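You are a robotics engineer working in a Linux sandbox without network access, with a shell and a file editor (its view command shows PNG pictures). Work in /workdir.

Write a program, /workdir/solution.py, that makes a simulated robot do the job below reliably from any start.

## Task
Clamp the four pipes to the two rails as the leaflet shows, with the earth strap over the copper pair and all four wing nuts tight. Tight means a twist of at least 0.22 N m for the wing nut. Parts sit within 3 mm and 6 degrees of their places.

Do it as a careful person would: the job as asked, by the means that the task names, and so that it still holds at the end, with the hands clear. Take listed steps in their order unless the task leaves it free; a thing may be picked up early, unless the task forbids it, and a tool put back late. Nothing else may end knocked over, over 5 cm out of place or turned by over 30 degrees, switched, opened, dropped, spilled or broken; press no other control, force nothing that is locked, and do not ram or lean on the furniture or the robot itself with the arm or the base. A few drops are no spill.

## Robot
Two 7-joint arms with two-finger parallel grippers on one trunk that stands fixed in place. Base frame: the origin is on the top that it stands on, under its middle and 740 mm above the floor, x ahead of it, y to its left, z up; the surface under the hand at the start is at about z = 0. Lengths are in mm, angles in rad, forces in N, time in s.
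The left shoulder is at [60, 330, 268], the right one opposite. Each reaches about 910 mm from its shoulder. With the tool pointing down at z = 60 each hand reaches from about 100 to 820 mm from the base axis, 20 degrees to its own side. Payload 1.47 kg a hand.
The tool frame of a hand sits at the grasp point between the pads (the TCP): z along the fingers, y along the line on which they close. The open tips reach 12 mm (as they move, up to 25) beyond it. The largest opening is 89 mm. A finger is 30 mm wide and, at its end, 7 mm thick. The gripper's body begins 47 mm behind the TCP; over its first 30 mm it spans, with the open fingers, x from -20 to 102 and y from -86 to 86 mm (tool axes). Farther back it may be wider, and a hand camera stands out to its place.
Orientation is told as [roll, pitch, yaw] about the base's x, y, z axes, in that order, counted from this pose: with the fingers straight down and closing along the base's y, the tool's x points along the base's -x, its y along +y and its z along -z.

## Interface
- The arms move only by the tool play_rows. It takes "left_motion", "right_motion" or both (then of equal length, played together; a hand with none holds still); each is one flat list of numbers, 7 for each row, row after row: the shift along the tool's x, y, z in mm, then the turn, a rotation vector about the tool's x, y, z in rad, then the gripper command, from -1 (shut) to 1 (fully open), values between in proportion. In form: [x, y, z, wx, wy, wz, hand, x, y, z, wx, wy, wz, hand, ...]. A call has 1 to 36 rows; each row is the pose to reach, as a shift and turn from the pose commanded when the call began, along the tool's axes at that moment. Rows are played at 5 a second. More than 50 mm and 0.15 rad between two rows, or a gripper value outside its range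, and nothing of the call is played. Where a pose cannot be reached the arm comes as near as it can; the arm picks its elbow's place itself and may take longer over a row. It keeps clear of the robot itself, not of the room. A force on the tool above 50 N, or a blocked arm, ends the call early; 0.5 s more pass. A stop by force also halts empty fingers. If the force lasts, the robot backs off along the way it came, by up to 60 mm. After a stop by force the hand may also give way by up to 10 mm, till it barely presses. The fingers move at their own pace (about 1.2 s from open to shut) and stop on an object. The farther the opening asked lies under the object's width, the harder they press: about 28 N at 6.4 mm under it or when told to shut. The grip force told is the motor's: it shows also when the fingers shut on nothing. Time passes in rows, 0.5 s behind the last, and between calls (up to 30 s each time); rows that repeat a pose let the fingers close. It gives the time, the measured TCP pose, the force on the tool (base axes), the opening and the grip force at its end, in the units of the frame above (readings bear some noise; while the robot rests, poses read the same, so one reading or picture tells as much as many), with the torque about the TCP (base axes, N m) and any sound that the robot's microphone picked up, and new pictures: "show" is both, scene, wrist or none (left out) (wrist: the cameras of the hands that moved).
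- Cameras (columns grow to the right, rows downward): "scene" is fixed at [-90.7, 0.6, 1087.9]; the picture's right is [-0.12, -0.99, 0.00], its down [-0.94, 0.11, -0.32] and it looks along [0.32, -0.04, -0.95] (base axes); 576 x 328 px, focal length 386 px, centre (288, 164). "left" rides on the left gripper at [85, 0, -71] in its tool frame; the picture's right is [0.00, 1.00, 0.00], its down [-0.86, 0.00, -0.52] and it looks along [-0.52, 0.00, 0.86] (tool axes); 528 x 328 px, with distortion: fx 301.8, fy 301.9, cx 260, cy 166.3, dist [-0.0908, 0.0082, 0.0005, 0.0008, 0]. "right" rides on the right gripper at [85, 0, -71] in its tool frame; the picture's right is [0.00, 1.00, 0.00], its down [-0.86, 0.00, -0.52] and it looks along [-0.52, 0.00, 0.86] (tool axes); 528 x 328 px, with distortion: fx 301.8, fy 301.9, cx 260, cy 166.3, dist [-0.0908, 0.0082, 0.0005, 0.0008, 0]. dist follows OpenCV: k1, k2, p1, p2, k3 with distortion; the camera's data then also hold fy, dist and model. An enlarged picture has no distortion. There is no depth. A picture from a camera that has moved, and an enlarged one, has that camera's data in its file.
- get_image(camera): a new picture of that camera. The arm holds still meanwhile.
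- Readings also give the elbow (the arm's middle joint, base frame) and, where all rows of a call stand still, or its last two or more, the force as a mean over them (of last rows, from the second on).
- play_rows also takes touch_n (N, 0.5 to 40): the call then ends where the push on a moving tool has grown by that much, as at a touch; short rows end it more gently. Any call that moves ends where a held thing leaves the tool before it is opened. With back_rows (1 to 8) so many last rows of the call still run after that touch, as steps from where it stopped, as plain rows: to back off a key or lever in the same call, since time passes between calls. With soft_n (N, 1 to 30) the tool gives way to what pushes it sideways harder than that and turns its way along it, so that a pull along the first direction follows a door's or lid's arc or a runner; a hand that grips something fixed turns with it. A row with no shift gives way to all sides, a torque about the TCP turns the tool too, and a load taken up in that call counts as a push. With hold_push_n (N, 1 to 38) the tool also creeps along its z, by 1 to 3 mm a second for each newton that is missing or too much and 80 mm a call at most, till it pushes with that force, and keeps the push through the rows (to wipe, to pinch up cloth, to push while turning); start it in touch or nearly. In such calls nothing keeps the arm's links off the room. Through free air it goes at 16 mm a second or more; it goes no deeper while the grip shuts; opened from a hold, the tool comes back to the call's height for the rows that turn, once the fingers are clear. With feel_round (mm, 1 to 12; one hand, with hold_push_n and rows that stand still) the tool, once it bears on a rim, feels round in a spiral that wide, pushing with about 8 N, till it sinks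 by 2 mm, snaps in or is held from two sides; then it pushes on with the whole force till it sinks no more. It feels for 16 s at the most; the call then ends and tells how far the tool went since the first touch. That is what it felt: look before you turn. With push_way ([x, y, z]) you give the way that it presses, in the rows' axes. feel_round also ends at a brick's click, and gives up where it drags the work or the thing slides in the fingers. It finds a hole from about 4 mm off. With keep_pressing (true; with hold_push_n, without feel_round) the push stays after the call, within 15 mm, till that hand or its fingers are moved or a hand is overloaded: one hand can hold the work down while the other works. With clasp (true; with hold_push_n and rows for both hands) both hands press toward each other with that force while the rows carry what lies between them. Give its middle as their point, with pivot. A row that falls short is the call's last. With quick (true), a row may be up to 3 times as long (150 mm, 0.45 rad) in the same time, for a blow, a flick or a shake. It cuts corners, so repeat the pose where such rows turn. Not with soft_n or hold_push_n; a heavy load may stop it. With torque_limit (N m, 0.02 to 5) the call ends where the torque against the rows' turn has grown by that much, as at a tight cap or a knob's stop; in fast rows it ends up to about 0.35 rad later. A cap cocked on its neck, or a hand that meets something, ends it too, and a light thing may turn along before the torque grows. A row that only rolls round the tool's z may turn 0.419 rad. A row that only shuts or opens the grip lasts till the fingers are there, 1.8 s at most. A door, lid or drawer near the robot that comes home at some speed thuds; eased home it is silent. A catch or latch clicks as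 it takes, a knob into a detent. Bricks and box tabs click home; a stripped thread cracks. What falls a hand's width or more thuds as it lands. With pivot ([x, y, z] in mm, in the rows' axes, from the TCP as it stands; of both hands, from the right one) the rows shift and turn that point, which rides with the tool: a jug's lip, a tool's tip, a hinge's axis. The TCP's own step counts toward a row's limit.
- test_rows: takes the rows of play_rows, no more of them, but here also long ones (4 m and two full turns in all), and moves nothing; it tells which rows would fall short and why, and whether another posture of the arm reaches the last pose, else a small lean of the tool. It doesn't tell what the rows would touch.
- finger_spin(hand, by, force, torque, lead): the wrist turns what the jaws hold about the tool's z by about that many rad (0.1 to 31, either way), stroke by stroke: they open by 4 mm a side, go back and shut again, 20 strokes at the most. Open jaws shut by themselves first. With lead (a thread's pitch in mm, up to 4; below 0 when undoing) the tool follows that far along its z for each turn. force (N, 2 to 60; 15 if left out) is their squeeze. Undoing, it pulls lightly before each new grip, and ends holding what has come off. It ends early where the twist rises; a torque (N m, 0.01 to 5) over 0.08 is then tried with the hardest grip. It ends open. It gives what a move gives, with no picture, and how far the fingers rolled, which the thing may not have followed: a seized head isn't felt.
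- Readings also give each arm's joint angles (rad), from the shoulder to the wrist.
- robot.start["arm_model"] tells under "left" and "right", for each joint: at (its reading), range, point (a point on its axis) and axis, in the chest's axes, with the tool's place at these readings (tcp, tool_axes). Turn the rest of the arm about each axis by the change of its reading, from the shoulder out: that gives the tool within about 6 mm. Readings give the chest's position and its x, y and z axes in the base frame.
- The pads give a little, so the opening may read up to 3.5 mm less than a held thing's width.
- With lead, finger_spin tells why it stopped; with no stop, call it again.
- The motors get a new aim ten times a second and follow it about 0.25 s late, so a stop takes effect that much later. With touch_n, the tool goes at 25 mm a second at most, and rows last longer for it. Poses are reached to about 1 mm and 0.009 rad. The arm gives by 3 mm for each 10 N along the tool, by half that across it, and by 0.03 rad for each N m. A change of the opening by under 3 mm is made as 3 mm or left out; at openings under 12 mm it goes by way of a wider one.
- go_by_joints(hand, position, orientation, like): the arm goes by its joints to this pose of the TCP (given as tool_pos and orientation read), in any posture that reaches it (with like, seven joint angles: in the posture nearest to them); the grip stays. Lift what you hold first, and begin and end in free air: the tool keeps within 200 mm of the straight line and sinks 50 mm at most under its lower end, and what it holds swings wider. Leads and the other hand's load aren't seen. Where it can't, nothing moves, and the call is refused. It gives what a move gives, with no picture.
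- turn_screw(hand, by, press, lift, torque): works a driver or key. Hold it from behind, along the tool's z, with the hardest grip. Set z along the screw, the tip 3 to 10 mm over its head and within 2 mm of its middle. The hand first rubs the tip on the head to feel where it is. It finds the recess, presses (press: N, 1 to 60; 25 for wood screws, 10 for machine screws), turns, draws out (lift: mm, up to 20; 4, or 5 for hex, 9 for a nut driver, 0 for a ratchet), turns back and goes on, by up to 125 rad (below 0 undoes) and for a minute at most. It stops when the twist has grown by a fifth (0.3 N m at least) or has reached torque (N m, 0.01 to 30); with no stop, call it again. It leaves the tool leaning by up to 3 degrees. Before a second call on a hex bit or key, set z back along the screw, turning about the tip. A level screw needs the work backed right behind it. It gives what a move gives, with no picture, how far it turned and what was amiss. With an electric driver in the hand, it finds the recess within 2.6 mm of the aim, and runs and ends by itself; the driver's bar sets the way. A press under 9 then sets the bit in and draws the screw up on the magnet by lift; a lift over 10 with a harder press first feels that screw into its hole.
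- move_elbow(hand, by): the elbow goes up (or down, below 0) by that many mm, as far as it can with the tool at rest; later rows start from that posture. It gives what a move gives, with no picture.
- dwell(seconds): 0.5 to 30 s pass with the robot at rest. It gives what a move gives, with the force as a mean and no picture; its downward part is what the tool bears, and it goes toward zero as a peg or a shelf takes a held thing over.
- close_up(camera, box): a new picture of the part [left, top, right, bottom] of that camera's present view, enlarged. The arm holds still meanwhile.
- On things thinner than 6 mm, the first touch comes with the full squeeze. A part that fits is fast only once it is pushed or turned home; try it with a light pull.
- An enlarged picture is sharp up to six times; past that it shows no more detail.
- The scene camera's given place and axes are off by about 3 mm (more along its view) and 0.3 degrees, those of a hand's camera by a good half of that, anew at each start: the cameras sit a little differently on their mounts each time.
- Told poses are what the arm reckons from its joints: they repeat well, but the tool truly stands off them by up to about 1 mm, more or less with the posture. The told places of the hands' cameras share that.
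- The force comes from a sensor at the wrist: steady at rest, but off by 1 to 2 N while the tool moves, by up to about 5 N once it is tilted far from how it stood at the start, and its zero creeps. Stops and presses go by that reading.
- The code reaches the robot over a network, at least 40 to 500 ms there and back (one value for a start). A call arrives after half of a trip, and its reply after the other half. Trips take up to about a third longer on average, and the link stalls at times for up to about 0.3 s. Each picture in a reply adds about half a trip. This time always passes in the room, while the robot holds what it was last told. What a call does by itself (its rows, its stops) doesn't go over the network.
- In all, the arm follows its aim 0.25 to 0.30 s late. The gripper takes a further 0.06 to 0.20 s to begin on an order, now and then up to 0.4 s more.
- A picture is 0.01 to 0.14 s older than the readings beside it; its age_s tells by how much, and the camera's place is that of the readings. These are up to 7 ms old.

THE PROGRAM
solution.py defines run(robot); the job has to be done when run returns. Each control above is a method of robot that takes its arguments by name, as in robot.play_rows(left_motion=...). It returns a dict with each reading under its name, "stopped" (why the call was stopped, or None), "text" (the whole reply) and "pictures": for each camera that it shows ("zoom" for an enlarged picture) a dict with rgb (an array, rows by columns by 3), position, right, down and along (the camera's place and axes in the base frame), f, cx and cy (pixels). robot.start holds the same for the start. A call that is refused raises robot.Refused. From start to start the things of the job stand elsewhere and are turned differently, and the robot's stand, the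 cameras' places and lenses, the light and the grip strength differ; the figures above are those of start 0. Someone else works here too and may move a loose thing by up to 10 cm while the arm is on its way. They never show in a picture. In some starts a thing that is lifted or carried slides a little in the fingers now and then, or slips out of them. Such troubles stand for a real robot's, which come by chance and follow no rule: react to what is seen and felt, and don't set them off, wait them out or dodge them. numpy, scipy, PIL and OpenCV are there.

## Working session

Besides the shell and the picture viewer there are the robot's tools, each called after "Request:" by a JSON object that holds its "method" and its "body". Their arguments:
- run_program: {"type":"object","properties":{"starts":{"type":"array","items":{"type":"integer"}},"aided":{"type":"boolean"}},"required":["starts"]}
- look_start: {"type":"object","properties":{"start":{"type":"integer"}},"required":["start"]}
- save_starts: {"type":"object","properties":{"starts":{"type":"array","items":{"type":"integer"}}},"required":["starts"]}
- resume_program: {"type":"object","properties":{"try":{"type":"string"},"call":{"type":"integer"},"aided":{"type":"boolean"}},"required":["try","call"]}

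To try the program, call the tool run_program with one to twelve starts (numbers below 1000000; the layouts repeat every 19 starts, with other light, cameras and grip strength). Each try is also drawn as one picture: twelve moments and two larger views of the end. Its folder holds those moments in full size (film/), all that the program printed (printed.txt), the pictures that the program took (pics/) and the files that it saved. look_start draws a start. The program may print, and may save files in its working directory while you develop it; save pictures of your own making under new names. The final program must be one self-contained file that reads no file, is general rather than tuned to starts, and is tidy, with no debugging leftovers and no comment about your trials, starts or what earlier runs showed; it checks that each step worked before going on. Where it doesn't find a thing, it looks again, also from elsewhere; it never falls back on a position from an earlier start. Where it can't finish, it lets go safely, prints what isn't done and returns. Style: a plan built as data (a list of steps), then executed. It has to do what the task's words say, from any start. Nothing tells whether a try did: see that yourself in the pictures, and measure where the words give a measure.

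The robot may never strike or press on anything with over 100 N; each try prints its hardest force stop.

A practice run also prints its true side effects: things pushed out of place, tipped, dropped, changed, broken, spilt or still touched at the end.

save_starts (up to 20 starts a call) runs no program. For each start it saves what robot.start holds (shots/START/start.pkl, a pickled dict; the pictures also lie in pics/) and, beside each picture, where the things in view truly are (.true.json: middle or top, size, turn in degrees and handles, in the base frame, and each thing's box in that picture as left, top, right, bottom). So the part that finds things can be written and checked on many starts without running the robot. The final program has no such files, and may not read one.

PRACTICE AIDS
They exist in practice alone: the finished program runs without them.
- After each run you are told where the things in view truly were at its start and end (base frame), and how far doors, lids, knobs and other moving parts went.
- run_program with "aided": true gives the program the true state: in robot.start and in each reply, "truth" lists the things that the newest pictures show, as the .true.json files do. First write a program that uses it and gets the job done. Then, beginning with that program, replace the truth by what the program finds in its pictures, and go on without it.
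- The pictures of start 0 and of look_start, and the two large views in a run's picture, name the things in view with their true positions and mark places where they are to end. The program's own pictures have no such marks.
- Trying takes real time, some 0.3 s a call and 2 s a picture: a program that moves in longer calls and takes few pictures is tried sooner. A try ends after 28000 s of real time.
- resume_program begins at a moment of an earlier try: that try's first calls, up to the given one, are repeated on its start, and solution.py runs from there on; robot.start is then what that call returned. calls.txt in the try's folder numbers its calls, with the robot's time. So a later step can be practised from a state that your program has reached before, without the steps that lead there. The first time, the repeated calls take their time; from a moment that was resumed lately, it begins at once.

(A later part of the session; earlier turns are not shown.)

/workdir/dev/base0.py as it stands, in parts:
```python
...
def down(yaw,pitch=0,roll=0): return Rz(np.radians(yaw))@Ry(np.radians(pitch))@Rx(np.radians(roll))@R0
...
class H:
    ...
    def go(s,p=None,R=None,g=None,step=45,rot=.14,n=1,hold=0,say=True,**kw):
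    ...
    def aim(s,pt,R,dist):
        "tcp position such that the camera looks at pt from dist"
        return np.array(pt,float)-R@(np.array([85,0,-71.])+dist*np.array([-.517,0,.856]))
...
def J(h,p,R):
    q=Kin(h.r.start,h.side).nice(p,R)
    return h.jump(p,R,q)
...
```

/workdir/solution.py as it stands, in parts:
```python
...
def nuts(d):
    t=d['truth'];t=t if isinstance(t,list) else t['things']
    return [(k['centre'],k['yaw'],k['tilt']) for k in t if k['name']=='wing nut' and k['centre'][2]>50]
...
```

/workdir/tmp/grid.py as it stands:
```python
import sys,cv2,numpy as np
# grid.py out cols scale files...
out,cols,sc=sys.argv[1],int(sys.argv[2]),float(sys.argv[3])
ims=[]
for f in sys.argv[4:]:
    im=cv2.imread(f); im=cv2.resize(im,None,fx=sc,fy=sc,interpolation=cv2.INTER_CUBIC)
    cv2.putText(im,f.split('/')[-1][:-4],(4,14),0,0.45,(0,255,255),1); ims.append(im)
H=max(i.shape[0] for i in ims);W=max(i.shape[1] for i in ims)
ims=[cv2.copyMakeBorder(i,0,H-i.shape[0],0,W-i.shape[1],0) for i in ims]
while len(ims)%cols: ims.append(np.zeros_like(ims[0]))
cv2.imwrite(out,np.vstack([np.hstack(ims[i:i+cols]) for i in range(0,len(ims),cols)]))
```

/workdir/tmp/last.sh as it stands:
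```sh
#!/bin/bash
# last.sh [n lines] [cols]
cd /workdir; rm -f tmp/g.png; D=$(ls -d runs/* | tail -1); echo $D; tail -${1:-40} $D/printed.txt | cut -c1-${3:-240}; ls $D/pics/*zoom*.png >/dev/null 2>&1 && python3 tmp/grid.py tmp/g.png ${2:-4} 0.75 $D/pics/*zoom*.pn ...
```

Request:
{"method": "resume_program", "body": {"try": "017_start5", "call": 70, "aided": true}}

```text
start 5: the program ran to its end; ended at 206 s after 34 calls; force stops 0; side effects: none; picture: runs/018_start5/film.png
truly, at the start (base frame, mm): small clamp saddle middle [94.0, 88.0, 11.0], turned 179.0 degrees; small clamp top middle [143.0, -33.0, 11.0], turned -49.0 degrees; hot copper pipe middle [340.0, 303.0, 17.0], turned -90.0 degrees; small clamp saddle middle [238.0, -129.0, 11.0], turned -36.0 degrees; small clamp top middle [614.0, -203.0, 11.0], turned -65.0 degrees; cold copper pipe middle [340.0, 353.0, 17.0], turned -90.0 degrees; large clamp saddle middle [103.0, -153.0, 14.0], turned -60.0 degrees; large clamp top middle [380.0, -107.0, 13.0], turned 170.0 degrees; waste pipe middle [340.0, 408.0, 22.0], turned -90.0 degrees; large clamp saddle middle [251.0, -381.0, 14.0], turned -97.0 degrees; large clamp top middle [407.0, -324.0, 13.0], turned 108.0 degrees; waste pipe middle [340.0, 469.0, 22.0], turned -90.0 degrees; earth strap middle [150.0, 248.0, 10.0], turned -4.0 degrees; wing nut middle [35.0, 176.0, 7.0], turned -54.0 degrees; wing nut middle [135.0, 175.0, 7.0], turned 30.0 degrees; wing nut middle [447.0, 4.0, 7.0], turned -2.0 degrees
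truly, at the end (base frame, mm): small clamp saddle middle [94.0, 88.0, 11.0], turned 179.0 degrees; small clamp top middle [276.0, 153.0, 54.0], turned -90.0 degrees; hot copper pipe middle [340.0, 303.0, 17.0], turned -90.0 degrees; small clamp saddle middle [275.0, 152.0, 32.0], turned -90.0 degrees; small clamp top middle [614.0, -203.0, 11.0], turned -65.0 degrees; cold copper pipe middle [340.0, 353.0, 17.0], turned -90.0 degrees; large clamp saddle middle [103.0, -153.0, 14.0], turned -60.0 degrees; large clamp top middle [380.0, -107.0, 13.0], turned 170.0 degrees; waste pipe middle [340.0, 408.0, 22.0], turned -90.0 degrees; large clamp saddle middle [251.0, -381.0, 14.0], turned -97.0 degrees; large clamp top middle [407.0, -324.0, 13.0], turned 108.0 degrees; waste pipe middle [340.0, 469.0, 22.0], turned -90.0 degrees; earth strap middle [150.0, 248.0, 10.0], turned -4.0 degrees; wing nut middle [35.0, 176.0, 7.0], turned -54.0 degrees; wing nut middle [275.0, 152.0, 78.0], turned -16.0 degrees; wing nut middle [447.0, 4.0, 7.0], turned -2.0 degrees
.48] F [-3.5 -3.4 -0.3] T [-0.06  0.08  0.04] open 4.1 gf 25.2 
left  t 128.7 -> [274.8 152.2 107.7] [ -0.23   0.11 -50.42] F [-3.8 -3.   0. ] T [-0.22 -0.02  0.04] open 4.1 gf 25.9 
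left  t 136.8 -> [274.8 152.1 107.2] [  0.     0.23 -50.48] F [-2.7 -3.1 -0.2] T [-0.12 -0.01  0.04] open 4.1 gf 25.5 
left  t 145.2 -> [275.  151.9 106.3] [ -0.11   0.17 -50.59] F [-3.5 -2.4 -0.2] T [-0.24 -0.09  0.04] open 4.1 gf 25.6 
left  t 153.6 -> [275.  151.7 105.7] [  0.23   0.   -50.19] F [-1.3 -3.5 -0.5] T [-0.17 -0.05  0.06] open 4.1 gf 26.1 
[([275.0, 152.0, 81.0], 130.0, 0)]
left  t 161.5 -> [274.9 152.  105.3] [ -0.23   0.   -50.59] F [-1.1 -3.7 -0.4] T [-0.13 -0.06  0.04] open 4.1 gf 25.6 
left  t 169.3 -> [275.  152.1 105.2] [  0.29   0.   -50.48] F [-0.8 -3.5 -0.3] T [-0.14 -0.02  0.04] open 4.1 gf 25.5 
left  t 177.5 -> [274.8 152.  104.9] [ -0.11   0.   -50.59] F [-1.7 -2.4  2.2] T [-0.04  0.02  0.04] open 4.1 gf 26.0 
left  t 185.6 -> [274.6 152.  104.9] [  0.29   0.11 -50.19] F [-1.8 -2.8  1.8] T [-0.11  0.05  0.05] open 4.1 gf 26.9 
left  t 193.6 -> [274.5 152.2 104.9] [ 0.17  0.   -9.4 ] F [ 0.6  0.  -0.2] T [-0.02  0.04 -0.15] open 4.1 gf 26.0 stopped in row 10 (left hand): the torque grew by the amount asked; the commanded pose is 
stopped in row 10 (left hand): the torque grew by the amount asked; the commanded pose is now the measured one
left  t 194.8 -> [274.6 152.2 104.9] [  0.11   0.   -10.31] F [-0.1 -0.3 -0.2] T [0.   0.04 0.29] open 4.1 gf 25.6 
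left  t 196.1 -> [274.6 152.2 104.9] [  0.06   0.   -12.09] F [-0.3  0.  -0.3] T [-0.04 -0.02  0.29] open 4.1 gf 25.8 
left  t 197.3 -> [274.6 152.2 104.9] [  0.     0.   -13.58] F [-0.2  0.  -0.4] T [ 0.   -0.02  0.3 ] open 4.1 gf 25.7 
left  t 198.5 -> [274.6 152.2 104.9] [  0.    0.  -15.3] F [ 0.  -0.1 -0.3] T [ 0.03 -0.02  0.31] open 4.3 gf 26.4 
left  t 199.8 -> [274.6 152.2 104.9] [  0.     0.   -16.79] F [-0.3 -0.1 -0.2] T [0.   0.   0.42] open 4.3 gf 26.6 
left  t 201.0 -> [274.6 152.2 104.9] [  0.     0.   -17.99] F [-0.6 -0.4 -0.1] T [ 0.   -0.04  0.71] open 4.9 gf 26.3 
left  t 202.2 -> [274.7 152.2 105. ] [ -0.11   0.   -19.48] F [-0.4 -0.4 -0.4] T [-0.01 -0.03  0.78] open 5.7 gf 27.1 
left  t 203.7 -> [274.8 152.2 105. ] [ -0.11   0.   -21.31] F [-0.5 -0.5 -0.4] T [-0.02  0.02  0.86] open 6.8 gf 27.4 
[([275.0, 152.0, 78.0], -16.0, 0)]
left  t 205.4 -> [274.7 152.  105. ] [  0.11   0.   -22.69] F [ 0.1  0.2 -0.5] T [-0.02  0.    0.  ] open 51.3 gf 0.1 
[([275.0, 152.0, 78.0], -16.0, 0)]
```

```bash
cd /workdir; tmp/last.sh 50 4 130 | head -24
```

```text
runs/018_start5
left  t 111.8 -> [274.7 151.7 109.3] [  0.23   0.   -50.59] F [-1.4 -3.5 -0.4] T [-0.09 -0.03  0.04] open 4.1 gf 25.9 
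[([275.0, 152.0, 85.0], -50.0, 0)]
left  t 120.3 -> [274.8 152.  108.3] [ -0.11   0.   -50.48] F [-3.5 -3.4 -0.3] T [-0.06  0.08  0.04] open 4.1 gf 25.2 
left  t 128.7 -> [274.8 152.2 107.7] [ -0.23   0.11 -50.42] F [-3.8 -3.   0. ] T [-0.22 -0.02  0.04] open 4.1 gf 25.9 
left  t 136.8 -> [274.8 152.1 107.2] [  0.     0.23 -50.48] F [-2.7 -3.1 -0.2] T [-0.12 -0.01  0.04] open 4.1 gf 25.5 
left  t 145.2 -> [275.  151.9 106.3] [ -0.11   0.17 -50.59] F [-3.5 -2.4 -0.2] T [-0.24 -0.09  0.04] open 4.1 gf 25.6 
left  t 153.6 -> [275.  151.7 105.7] [  0.23   0.   -50.19] F [-1.3 -3.5 -0.5] T [-0.17 -0.05  0.06] open 4.1 gf 26.1 
[([275.0, 152.0, 81.0], 130.0, 0)]
left  t 161.5 -> [274.9 152.  105.3] [ -0.23   0.   -50.59] F [-1.1 -3.7 -0.4] T [-0.13 -0.06  0.04] open 4.1 gf 25.6 
left  t 169.3 -> [275.  152.1 105.2] [  0.29   0.   -50.48] F [-0.8 -3.5 -0.3] T [-0.14 -0.02  0.04] open 4.1 gf 25.5 
left  t 177.5 -> [274.8 152.  104.9] [ -0.11   0.   -50.59] F [-1.7 -2.4  2.2] T [-0.04  0.02  0.04] open 4.1 gf 26.0 
left  t 185.6 -> [274.6 152.  104.9] [  0.29   0.11 -50.19] F [-1.8 -2.8  1.8] T [-0.11  0.05  0.05] open 4.1 gf 26.9 
left  t 193.6 -> [274.5 152.2 104.9] [ 0.17  0.   -9.4 ] F [ 0.6  0.  -0.2] T [-0.02  0.04 -0.15] open 4.1 gf 26.0 stopped in row 
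stopped in row 10 (left hand): the torque grew by the amount asked; the commanded pose is now the measured one
left  t 194.8 -> [274.6 152.2 104.9] [  0.11   0.   -10.31] F [-0.1 -0.3 -0.2] T [0.   0.04 0.29] open 4.1 gf 25.6 
left  t 196.1 -> [274.6 152.2 104.9] [  0.06   0.   -12.09] F [-0.3  0.  -0.3] T [-0.04 -0.02  0.29] open 4.1 gf 25.8 
left  t 197.3 -> [274.6 152.2 104.9] [  0.     0.   -13.58] F [-0.2  0.  -0.4] T [ 0.   -0.02  0.3 ] open 4.1 gf 25.7 
left  t 198.5 -> [274.6 152.2 104.9] [  0.    0.  -15.3] F [ 0.  -0.1 -0.3] T [ 0.03 -0.02  0.31] open 4.3 gf 26.4 
left  t 199.8 -> [274.6 152.2 104.9] [  0.     0.   -16.79] F [-0.3 -0.1 -0.2] T [0.   0.   0.42] open 4.3 gf 26.6 
left  t 201.0 -> [274.6 152.2 104.9] [  0.     0.   -17.99] F [-0.6 -0.4 -0.1] T [ 0.   -0.04  0.71] open 4.9 gf 26.3 
left  t 202.2 -> [274.7 152.2 105. ] [ -0.11   0.   -19.48] F [-0.4 -0.4 -0.4] T [-0.01 -0.03  0.78] open 5.7 gf 27.1 
left  t 203.7 -> [274.8 152.2 105. ] [ -0.11   0.   -21.31] F [-0.5 -0.5 -0.4] T [-0.02  0.02  0.86] open 6.8 gf 27.4 
[([275.0, 152.0, 78.0], -16.0, 0)]
```

```bash
cd /workdir
cat > dev/e10.py <<'E'
def run(robot):
    L=H(robot,'left');R=H(robot,'right')
    def view(h,y,yaw):
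        Rm=down(yaw,31);p=h.aim([330,y,0],Rm,440)
        try: J(h,p,Rm)
        except robot.Refused as e: print('refused',h.side,y,yaw);return
        print(h.q)
        robot.get_image(camera=h.side)
        for b in ([0,0,288,179],[240,0,528,179],[0,149,288,328],[240,149,528,328]): robot.close_up(camera=h.side,box=b)
    for h,s in ((L,1),(R,-1)):
        if h.p[2]<330: h.go([h.p[0],h.p[1],340],say=False)
    J(L,[150,720,350],down(257))
    view(R,-800,90);view(R,-480,90);view(R,-160,-90)
    J(R,[150,-720,350],down(103))
    view(L,160,90);view(L,480,-90)
E
cat dev/base0.py dev/e10.py > solution.py
```

```text
(no output)
```

Request:
{"method": "run_program", "body": {"starts": [19,20,25], "aided": true}}

```text
start 19: the program ran to its end; ended at 35 s after 32 calls; force stops 0; side effects: none; picture: runs/019_start19/film.png
truly, at the start (base frame, mm): small clamp top middle [332.0, -246.0, 11.0], turned 52.0 degrees; hot copper pipe middle [340.0, 203.0, 17.0], turned -90.0 degrees; small clamp saddle middle [230.0, -254.0, 11.0], turned 99.0 degrees; small clamp top middle [41.0, -119.0, 11.0], turned 77.0 degrees; cold copper pipe middle [340.0, 253.0, 17.0], turned -90.0 degrees; large clamp saddle middle [177.0, -467.0, 14.0], turned 122.0 degrees; large clamp top middle [375.0, -441.0, 13.0], turned -74.0 degrees; waste pipe middle [340.0, 308.0, 22.0], turned -90.0 degrees; large clamp saddle middle [248.0, -373.0, 14.0], turned -88.0 degrees; large clamp top middle [442.0, -229.0, 13.0], turned 57.0 degrees; waste pipe middle [340.0, 369.0, 22.0], turned -90.0 degrees; wing nut middle [421.0, 158.0, 7.0], turned -168.0 degrees; wing nut middle [83.0, -11.0, 7.0], turned -56.0 degrees; wing nut middle [451.0, 27.0, 7.0],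 turned 34.0 degrees; wing nut middle [29.0, -238.0, 7.0], turned 116.0 degrees; leaflet middle [630.0, 4.0, 133.0], turned -80.0 degrees
truly, at the end (base frame, mm): small clamp saddle middle [145.0, -121.0, 11.0], turned 8.0 degrees; small clamp top middle [332.0, -246.0, 11.0], turned 52.0 degrees; hot copper pipe middle [340.0, 203.0, 17.0], turned -90.0 degrees; small clamp saddle middle [230.0, -254.0, 11.0], turned 99.0 degrees; small clamp top middle [41.0, -119.0, 11.0], turned 77.0 degrees; cold copper pipe middle [340.0, 253.0, 17.0], turned -90.0 degrees; large clamp saddle middle [177.0, -467.0, 14.0], turned 122.0 degrees; large clamp top middle [375.0, -441.0, 13.0], turned -74.0 degrees; waste pipe middle [340.0, 308.0, 22.0], turned -90.0 degrees; large clamp saddle middle [248.0, -373.0, 14.0], turned -88.0 degrees; large clamp top middle [442.0, -229.0, 13.0], turned 57.0 degrees; waste pipe middle [340.0, 369.0, 22.0], turned -90.0 degrees; earth strap middle [180.0, 234.0, 10.0], turned -71.0 degrees; wing nut middle [83.0, -11.0, 7.0], turned -56.0 degrees; wing nut middle [29.0, -238.0, 7.0], turned 116.0 degrees; lock bolt middle [212.0, -714.0, 32.0], turned -90.0 degrees
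left jump t 4.1 -> [149.7 719.5 349.8] [   0.      0.23 -102.79] F [ 0.   0.1 -0.1] T [-0.02  0.   -0.01] open 88.7 gf 0.0 
right jump t 6.8 -> [ 330.1 -764.8  335.1] [-0.23 30.88 89.73] F [-0.4  0.3  0.9] T [ 0.03 -0.06  0.02] open 88.7 gf 0.0 
[-0.87 -0.2  -0.03  2.12 -0.45  0.84  0.91]
right jump t 11.2 -> [ 329.8 -444.3  335.2] [-0.23 31.11 89.84] F [-0.8  0.   0.7] T [ 0.06 -0.11  0.05] open 88.7 gf 0.0 
[ 0.04 -0.73 -0.    2.44 -0.55  1.47  1.68]
right jump t 18.2 -> [ 330.1 -195.4  335.5] [  0.11  31.11 -89.9 ] F [ 0.6 -0.1 -0.2] T [0.04 0.08 0.06] open 88.7 gf 0.0 
[ 0.05 -0.73 -0.    2.45  0.55  1.42 -1.61]
right jump t 23.3 -> [ 149.9 -720.4  350.1] [  0.    -0.11 103.08] F [ 0.1 -0.1  0. ] T [0.02 0.01 0.  ] open 88.7 gf 0.1 
left jump t 26.1 -> [329.6 194.7 334.8] [ 0.   30.88 90.01] F [ 0.4 -0.1 -0.4] T [-0.03  0.07 -0.04] open 88.7 gf 0.0 
[ 0.04 -0.73  0.01  2.45  0.55  1.42 -1.61]
left jump t 32.9 -> [330.4 444.4 335.8] [  0.    31.   -90.01] F [ 0.3 -0.4  0.2] T [0.03 0.04 0.01] open 88.7 gf 0.0 
[ 0.04 -0.73 -0.01  2.44 -0.55  1.47  1.68]

start 20: the program ran to its end; ended at 31 s after 33 calls; force stops 0; side effects: none; picture: runs/019_start20/film.png
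truly, at the start (base frame, mm): small clamp saddle middle [116.0, 172.0, 11.0], turned 14.0 degrees; small clamp top middle [116.0, 45.0, 11.0], turned 92.0 degrees; hot copper pipe middle [340.0, 403.0, 17.0], turned -90.0 degrees; small clamp saddle middle [86.0, -111.0, 11.0], turned 77.0 degrees; small clamp top middle [469.0, -119.0, 11.0], turned 47.0 degrees; cold copper pipe middle [340.0, 453.0, 17.0], turned -90.0 degrees; large clamp saddle middle [383.0, -41.0, 14.0], turned 112.0 degrees; large clamp top middle [564.0, -143.0, 13.0], turned -96.0 degrees; waste pipe middle [340.0, 508.0, 22.0], turned -90.0 degrees; large clamp saddle middle [452.0, -278.0, 14.0], turned 135.0 degrees; large clamp top middle [253.0, -107.0, 13.0], turned 117.0 degrees; waste pipe middle [340.0, 569.0, 22.0], turned -90.0 degrees; earth strap middle [143.0, 450.0, 10.0], turned 166.0 degrees; wing nut middle [185.0, 579.0, 7.0], turned 67.0 degrees; wing nut middle [160.0, 306.0, 7.0], turned -8.0 degrees; wing nut middle [185.0, 103.0, 7.0], turned -147.0 degrees
truly, at the end (base frame, mm): small clamp saddle middle [116.0, 172.0, 11.0], turned 14.0 degrees; small clamp top middle [116.0, 45.0, 11.0], turned 92.0 degrees; hot copper pipe middle [340.0, 403.0, 17.0], turned -90.0 degrees; small clamp saddle middle [86.0, -111.0, 11.0], turned 77.0 degrees; small clamp top middle [469.0, -119.0, 11.0], turned 47.0 degrees; cold copper pipe middle [340.0, 453.0, 17.0], turned -90.0 degrees; large clamp saddle middle [383.0, -41.0, 14.0], turned 112.0 degrees; large clamp top middle [564.0, -143.0, 13.0], turned -96.0 degrees; waste pipe middle [340.0, 508.0, 22.0], turned -90.0 degrees; large clamp saddle middle [452.0, -278.0, 14.0], turned 135.0 degrees; large clamp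 top middle [253.0, -107.0, 13.0], turned 117.0 degrees; waste pipe middle [340.0, 569.0, 22.0], turned -90.0 degrees; earth strap middle [143.0, 450.0, 10.0], turned 166.0 degrees; wing nut middle [185.0, 579.0, 7.0], turned 67.0 degrees; wing nut middle [160.0, 306.0, 7.0], turned -8.0 degrees; wing nut middle [185.0, 103.0, 7.0], turned -147.0 degrees
left jump t 4.8 -> [149.6 720.6 350. ] [   0.23    0.   -102.9 ] F [ 0.2 -0.2 -0.4] T [0.04 0.02 0.  ] open 88.8 gf 0.1 
right jump t 9.4 -> [ 329.7 -764.4  334.6] [ 0.   30.88 90.01] F [-0.2 -0.2 -0.5] T [-0.01 -0.02  0.03] open 88.8 gf 0.1 
[-0.85 -0.21 -0.05  2.12 -0.46  0.84  0.91]
right jump t 12.2 -> [ 329.6 -444.5  335.4] [-0.4 31.  89.9] F [ 0.  -0.1  0. ] T [0. 0. 0.] open 88.8 gf 0.2 
[ 0.04 -0.73 -0.01  2.44 -0.55  1.47  1.67]
right jump t 17.5 -> [ 329.6 -195.   335.6] [  0.23  31.   -90.01] F [ 0.  -0.1  0.3] T [-0.02 -0.01 -0.01] open 88.8 gf 0.0 
[ 0.05 -0.73  0.    2.45  0.55  1.42 -1.6 ]
right jump t 21.9 -> [ 150.8 -719.5  349.7] [  0.     0.23 103.08] F [ 0.  -0.1  0.1] T [0.01 0.   0.  ] open 88.8 gf 0.1 
left jump t 24.5 -> [329.4 194.9 335.6] [-0.11 31.   90.13] F [-0.2 -0.1  0.1] T [-0.01 -0.04  0.04] open 88.8 gf 0.1 
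[ 0.05 -0.73  0.    2.45  0.55  1.42 -1.6 ]
left jump t 30.0 -> [329.7 444.6 335.2] [ -0.23  30.88 -90.18] F [0. 0. 0.] T [-0.01  0.03  0.  ] open 88.8 gf 0.1 
[ 0.04 -0.73 -0.    2.44 -0.55  1.47  1.67]

start 25: the program ran to its end; ended at 41 s after 34 calls; force stops 0; side effects: none; picture: runs/019_start25/film.png
truly, at the start (base frame, mm): small clamp saddle middle [363.0, -620.0, 11.0], turned 82.0 degrees; small clamp top middle [241.0, -729.0, 11.0], turned -28.0 degrees; hot copper pipe middle [290.0, -47.0, 17.0], turned -90.0 degrees; small clamp saddle middle [389.0, -518.0, 11.0], turned 95.0 degrees; small clamp top middle [62.0, -457.0, 11.0], turned 32.0 degrees; cold copper pipe middle [290.0, 3.0, 17.0], turned -90.0 degrees; large clamp saddle middle [41.0, -680.0, 14.0], turned -102.0 degrees; large clamp top middle [212.0, -565.0, 13.0], turned -123.0 degrees; waste pipe middle [290.0, 58.0, 22.0], turned -90.0 degrees; large clamp saddle middle [485.0, -520.0, 14.0], turned -168.0 degrees; large clamp top middle [487.0, -668.0, 13.0], turned 62.0 degrees; waste pipe middle [290.0, 119.0, 22.0], turned -90.0 degrees; earth strap middle [160.0, -255.0, 10.0], turned 92.0 degrees; wing nut middle [153.0, -144.0, 7.0], turned -10.0 degrees; wing nut middle [404.0, -253.0, 6.0], turned 178.0 degrees; leaflet middle [552.0, -247.0, 133.0], turned -86.0 degrees
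truly, at the end (base frame, mm): small clamp saddle middle [363.0, -620.0, 11.0], turned 82.0 degrees; small clamp top middle [241.0, -729.0, 11.0], turned -28.0 degrees; hot copper pipe middle [290.0, -47.0, 17.0], turned -90.0 degrees; small clamp saddle middle [389.0, -518.0, 11.0], turned 95.0 degrees; small clamp top middle [62.0, -457.0, 11.0], turned 32.0 degrees; cold copper pipe middle [290.0, 3.0, 17.0], turned -90.0 degrees; large clamp saddle middle [41.0, -680.0, 14.0], turned -102.0 degrees; large clamp top middle [212.0, -565.0, 13.0], turned -123.0 degrees; waste pipe middle [290.0, 58.0, 22.0], turned -90.0 degrees; large clamp saddle middle [485.0, -520.0, 14.0], turned -168.0 degrees; large clamp top middle [487.0, -668.0, 13.0], turned 62.0 degrees; waste pipe middle [290.0, 119.0, 22.0], turned -90.0 degrees; earth strap middle [160.0, -255.0, 10.0], turned 92.0 degrees; wing nut middle [153.0, -144.0, 7.0], turned -10.0 degrees; wing nut middle [136.0, -16.0, 7.0], turned 125.0 degrees; wing nut middle [291.0, -97.0, 6.0], turned 168.0 degrees
left jump t 6.5 -> [149.2 720.3 349.9] [   0.17   -0.11 -102.96] F [0.1 0.1 0.1] T [0. 0. 0.] open 88.8 gf 0.0 
right jump t 9.3 -> [ 329.8 -765.3  335.2] [-0.11 31.23 90.01] F [-0.2  0.2  0.1] T [-0.02 -0.02  0.02] open 88.8 gf 0.0 
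[-0.92 -0.21  0.01  2.13 -0.44  0.83  0.9 ]
right jump t 14.2 -> [ 330.1 -444.5  335.7] [-0.23 31.   89.9 ] F [ 0.1  0.4 -0.2] T [-0.05  0.02 -0.01] open 88.8 gf 0.0 
[ 0.04 -0.73 -0.01  2.44 -0.55  1.47  1.68]
right jump t 21.7 -> [ 329.9 -195.1  335.4] [  0.    31.11 -90.13] F [-0.4 -0.4  0.3] T [ 0.03 -0.06 -0.01] open 88.8 gf 0.1 
[ 0.04 -0.73  0.    2.45  0.55  1.42 -1.61]
right jump t 27.2 -> [ 149.  -720.6  349.7] [ -0.     0.11 103.02] F [-0.2  0.1  0.4] T [-0.01 -0.01  0.01] open 88.8 gf 0.0 
left jump t 30.1 -> [329.7 195.3 335.2] [ 0.11 30.83 89.9 ] F [-0.3  0.2  0.1] T [-0.02 -0.04  0.03] open 88.8 gf 0.1 
[ 0.04 -0.73  0.01  2.44  0.55  1.42 -1.61]
left jump t 37.6 -> [330.  444.5 335.2] [  0.    31.   -90.13] F [-0.3 -0.1  0. ] T [ 0.01 -0.05 -0.02] open 88.8 gf 0.2 
[ 0.04 -0.73 -0.01  2.44 -0.55  1.47  1.67]
```

```bash
cd /workdir; ls runs | tail -3; D=$(ls -d runs/* | tail -1); ls $D/pics | head -30 | tr '\n' ' '; python3 tmp/grid.py tmp/g.png 5 0.7 $(for d in $(ls -d runs/* | tail -3); do ls $d/pics/*{right,left}.png | grep -v 000_; done)
```

```text
019_start19
019_start20
019_start25
000_left.json 000_left.png 000_right.json 000_right.png 000_scene.json 000_scene.png 006_right.json 006_right.png 007_zoom.json 007_zoom.png 008_zoom.json 008_zoom.png 009_zoom.json 009_zoom.png 010_zoom.json 010_zoom.png 013_right.json 013_right.png 014_zoom.json 014_zoom.png 015_zoom.json 015_zoom.png 016_zoom.json 016_zoom.png 017_zoom.json 017_zoom.png 020_right.json 020_right.png 021_zoom.json 021_zoom.png 
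```

View /workdir/tmp/g.png

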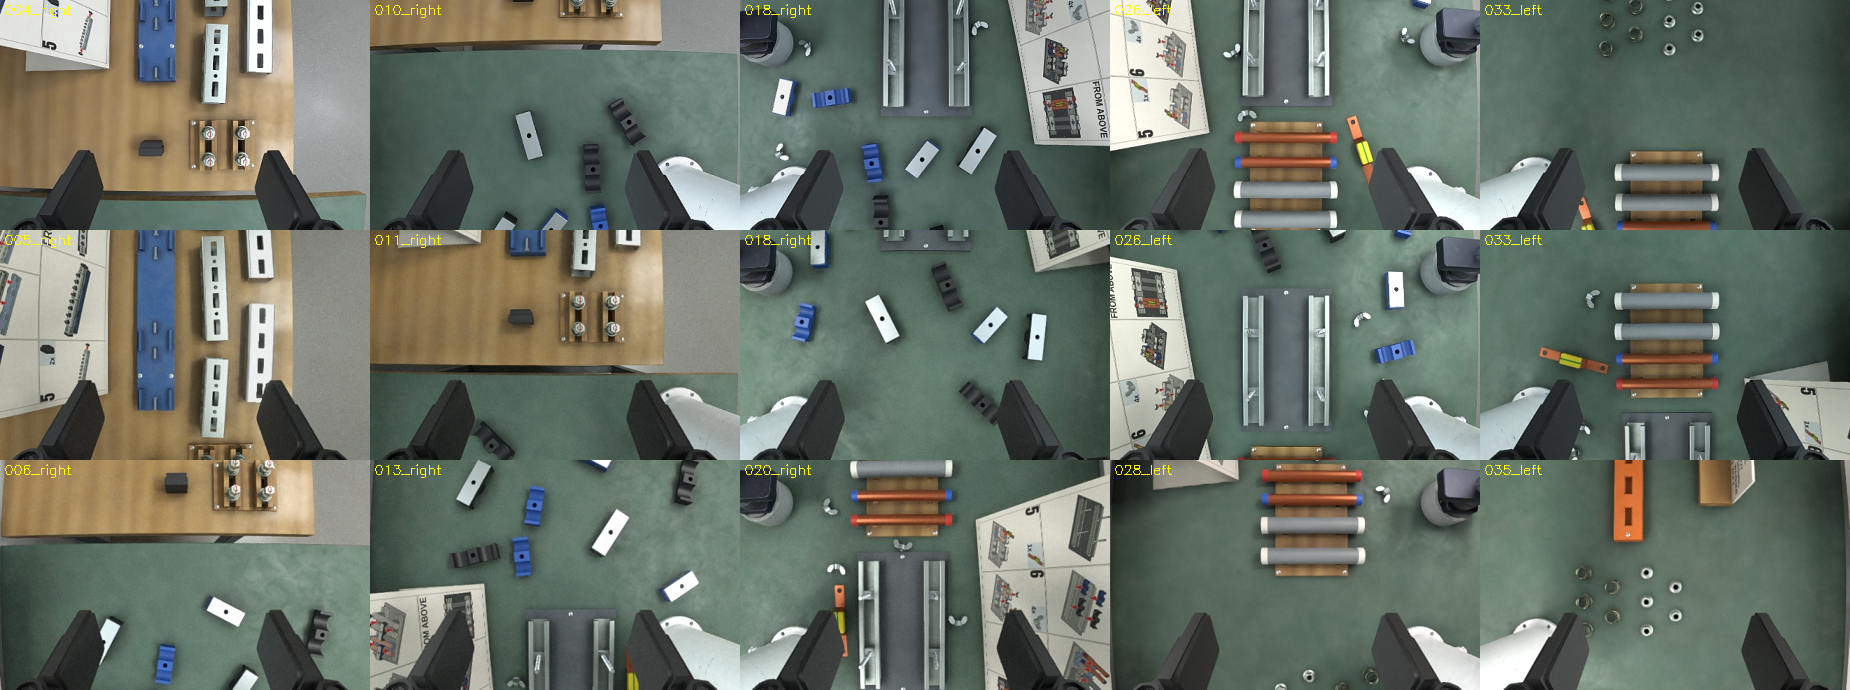

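```bash
cd /workdir && ls . dev tmp runs | head -120 && cat dev/base0.py
```

```text
.:
dev
pics
runs
shots
solution.py
start0
tmp

dev:
base0.py
e1.py
e10.py
e2.py
e3.py
e4.py
e5.py
e6.py
e7.py
e8.py
e9.py

runs:
002_start1
003_start1
004_start5
005_start5
006_start5
007_start5
008_start11
009_start5
010_start5
011_start5
012_start5
013_start5
014_start5
015_start5
016_start5
017_start5
018_start5
019_start19
019_start20
019_start25

tmp:
g.png
g2.png
geo.py
grid.py
last.sh
lst.py
m1.png
m2.png
mont.py
t1.py
t2.py
t3.py
t4.py
import numpy as np, cv2, json, time
from scipy.spatial.transform import Rotation as Rot
np.set_printoptions(precision=2,suppress=True,linewidth=200)
R0=np.diag([-1.,1,-1])
def Rz(a): return Rot.from_euler('z',a).as_matrix()
def Ry(a): return Rot.from_euler('y',a).as_matrix()
def Rx(a): return Rot.from_euler('x',a).as_matrix()
def down(yaw,pitch=0,roll=0): return Rz(np.radians(yaw))@Ry(np.radians(pitch))@Rx(np.radians(roll))@R0
def rpy(R): return Rot.from_matrix(R@R0).as_euler('xyz')
class H:
    def __init__(s,robot,side):
        s.r=robot;s.side=side;s.take(robot.start);s.p=s.mp.copy();s.R=s.mR.copy();s.g=-1 if s.gf>10 else min(1,s.open/44.4-1)
    def take(s,d):
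        s.d=d;n=s.side
        s.mp=np.array(d[n+'_tool_pos'],float);s.mR=Rot.from_euler('xyz',d[n+'_orientation']).as_matrix()@R0
        s.q=np.array(d[n+'_joint angles']);s.open=d[n+'_opening'];s.F=np.array(d[n+'_ft_force']);s.T=np.array(d[n+'_torque']);s.gf=d[n+'_finger_force']
    def rows(s,p,R,g,step=45,rot=.14,n=1):
        rv=Rot.from_matrix(s.R.T@R).as_rotvec();d=s.R.T@(p-s.p)
        n=int(max(n,np.ceil(np.linalg.norm(d)/step),np.ceil(np.linalg.norm(rv)/rot)))
        return [list(d*(i+1)/n)+list(rv*(i+1)/n)+[g] for i in range(n)]
    def go(s,p=None,R=None,g=None,step=45,rot=.14,n=1,hold=0,say=True,**kw):
        p=s.p if p is None else np.array(p,float);R=s.R if R is None else R
        if g is not None: s.g=np.clip(g/44.4-1,-1,1)
        rows=s.rows(p,R,s.g,step,rot,n);rows+= [rows[-1]]*hold
        assert len(rows)<=36,len(rows)
        d=s.r.play_rows(**{s.side+'_motion':[float(v) for r in rows for v in r]},**kw)
        s.take(d)
        if d['stopped'] or 'out of reach' in d['text'] or 'hold_push_n' in kw or 'soft_n' in kw: s.p=s.mp.copy();s.R=s.mR.copy()
        else: s.p=p.copy();s.R=R.copy()
        if say: s.say(f'go {p}')
        extra=[l for l in d['text'].split('\n') if not l.startswith(('left_','right_','clock','chest')) and 'joints allow' not in l]
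        if extra and extra[0]!=d['stopped']: print('    TEXT',extra)
        return d
    def say(s,t=''):
        print(s.side,t,'t',s.d['clock'],'->',s.mp,np.degrees(rpy(s.mR)),'F',s.F,'T',s.T,'open',s.open,'gf',s.gf,(s.d['stopped'] or '')[:90])
    def jump(s,p,R,like=None):
        kw={} if like is None else {'like':[float(v) for v in like]}
        d=s.r.go_by_joints(hand=s.side,position=[float(v) for v in p],orientation=[float(v) for v in rpy(R)],**kw)
        s.take(d);s.p=s.mp.copy();s.R=s.mR.copy();s.say('jump');return d
    def test(s,p,R):
        rows=s.rows(np.array(p,float),R,s.g,400,1.)
        return s.r.test_rows(**{s.side+'_motion':[float(v) for r in rows for v in r]})
    def aim(s,pt,R,dist):
        "tcp position such that the camera looks at pt from dist"
        return np.array(pt,float)-R@(np.array([85,0,-71.])+dist*np.array([-.517,0,.856]))
    def zoom(s,pt,size):
        c=s.mp+s.mR@[85,0,-71.];v=s.mR.T@(np.array(pt)-c)
        z=v@[-.517,0,.856];u=260+301.8*v[1]/z;w=166.3+301.8*(v@[-.856,0,-.517])/z
        hw=301.8*size/2/z;hh=hw*328/528
        b=[int(max(0,u-hw)),int(max(0,w-hh)),int(min(528,u+hw)),int(min(328,w+hh))]
        return s.r.close_up(camera=s.side,box=b)
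def rodr(a,t):
    K=np.array([[0,-a[2],a[1]],[a[2],0,-a[0]],[-a[1],a[0],0]]);return np.eye(3)+np.sin(t)*K+(1-np.cos(t))*K@K
class Kin:
    def __init__(s,start,side):
        m=start['arm_model'][side];C=np.array(start['chest axes'],float).T;c=np.array(start['chest position'],float)
        s.at=np.array(m['at']);s.lim=np.array(m['range']);s.pt=np.array(m['point'])@C.T+c;s.ax=np.array(m['axis'])@C.T
        s.ax/=np.linalg.norm(s.ax,axis=1)[:,None]
        s.tcp=C@m['tcp']+c;s.Rt=C@np.array(m['tool_axes']).T;s.sgn=s.ax[0,2]
    def fk(s,q):
        R=np.eye(3);t=np.zeros(3);P=[];A=[]
        for i in range(7):
            P.append(R@s.pt[i]+t);A.append(R@s.ax[i])
            Q=rodr(s.ax[i],q[i]-s.at[i]);t=t+R@(s.pt[i]-Q@s.pt[i]);R=R@Q
        return R@s.tcp+t,R@s.Rt,np.array(P),np.array(A)
    def ik(s,p,R,q0,lock=True):
        q=np.array(q0,float)
        for it in range(100):
            a,B,P,A=s.fk(q);e=np.r_[(p-a)/200,Rot.from_matrix(R@B.T).as_rotvec()]
            if np.linalg.norm(e)<1e-4: return q
            J=np.vstack([np.cross(A,a-P).T/200,A.T])
            if lock: J[:,2]=0
            dq=J.T@np.linalg.solve(J@J.T+1e-3*np.eye(6),e);q=q+dq*min(1,.4/abs(dq).max())
            q[6]=(q[6]+np.pi)%(2*np.pi)-np.pi;q=np.clip(q,s.lim[:,0],s.lim[:,1])
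        return None
    def nice(s,p,R):
        az=np.arctan2(p[1]-s.pt[0,1],p[0]-s.pt[0,0])*s.sgn
        return s.ik(np.array(p,float),R,[az,0,0,2.,0,1.1,0])
def J(h,p,R):
    q=Kin(h.r.start,h.side).nice(p,R)
    return h.jump(p,R,q)
class Kin:
    def __init__(s,start,side):
        m=start['arm_model'][side];C=np.array(start['chest axes'],float).T;c=np.array(start['chest position'],float)
        s.at=np.array(m['at']);s.lim=np.array(m['range']);s.pt=np.array(m['point'])@C.T+c;s.ax=np.array(m['axis'])@C.T
        s.ax/=np.linalg.norm(s.ax,axis=1)[:,None]
        s.tcp=C@m['tcp']+c;s.Rt=Rot.from_matrix(C@np.array(m['tool_axes']).T).as_matrix();s.sgn=np.sign(s.ax[0,2])
        s.K=np.cross(np.eye(3)[None],s.ax[:,None]);s.K2=s.K@s.K
    def fk(s,q):
        n=len(q);R=np.tile(np.eye(3),(n,1,1));t=np.zeros((n,3));P=[];A=[]
        for i in range(7):
            p=R@s.pt[i]+t;P.append(p);A.append(R@s.ax[i]);a=(q[:,i]-s.at[i])[:,None,None]
            R=R@(np.eye(3)+np.sin(a)*s.K[i]+(1-np.cos(a))*s.K2[i]);t=p-R@s.pt[i]
        return R@s.tcp+t,R@s.Rt,np.stack(P,1),np.stack(A,1)
    def ik(s,p,R,q):
        q=np.array(q,float)
        for it in range(40):
            a,B,P,A=s.fk(q);e=np.c_[(p-a)/200,Rot.from_matrix(R@B.transpose(0,2,1)).as_rotvec()]
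            J=np.concatenate([np.cross(A,a[:,None]-P)/200,A],2);J[:,2]=0
            dq=(J@np.linalg.solve(J.transpose(0,2,1)@J+2e-3*np.eye(6),e[...,None]))[...,0]
            q+=dq*np.minimum(1,.5/(abs(dq).max(1)+1e-9))[:,None]
            q[:,6]=(q[:,6]+np.pi)%(2*np.pi)-np.pi;q[:,:6]=np.clip(q[:,:6],s.lim[:6,0],s.lim[:6,1])
        return q,np.linalg.norm(e,axis=1)<3e-3
    def nice(s,p,R):
        w=np.array(p)-247*R[:,2]-s.pt[0];az=np.arctan2(w[1],w[0]);out=np.arcsin(R[:2,2]@[np.cos(az),np.sin(az)])
        q=np.array([[az*s.sgn-k*.7,0,k,2.3,j,1.2,0] for k in (0,.4,-.4,.8,-.8) for j in (0,1.3,-1.3)])
        q,ok=s.ik(np.array(p,float),R,q)
        for a,b in zip(q,ok):
            if b and abs(a[6])<3.04 and a[5]>0: return a
        print('no ik',q,ok)
```

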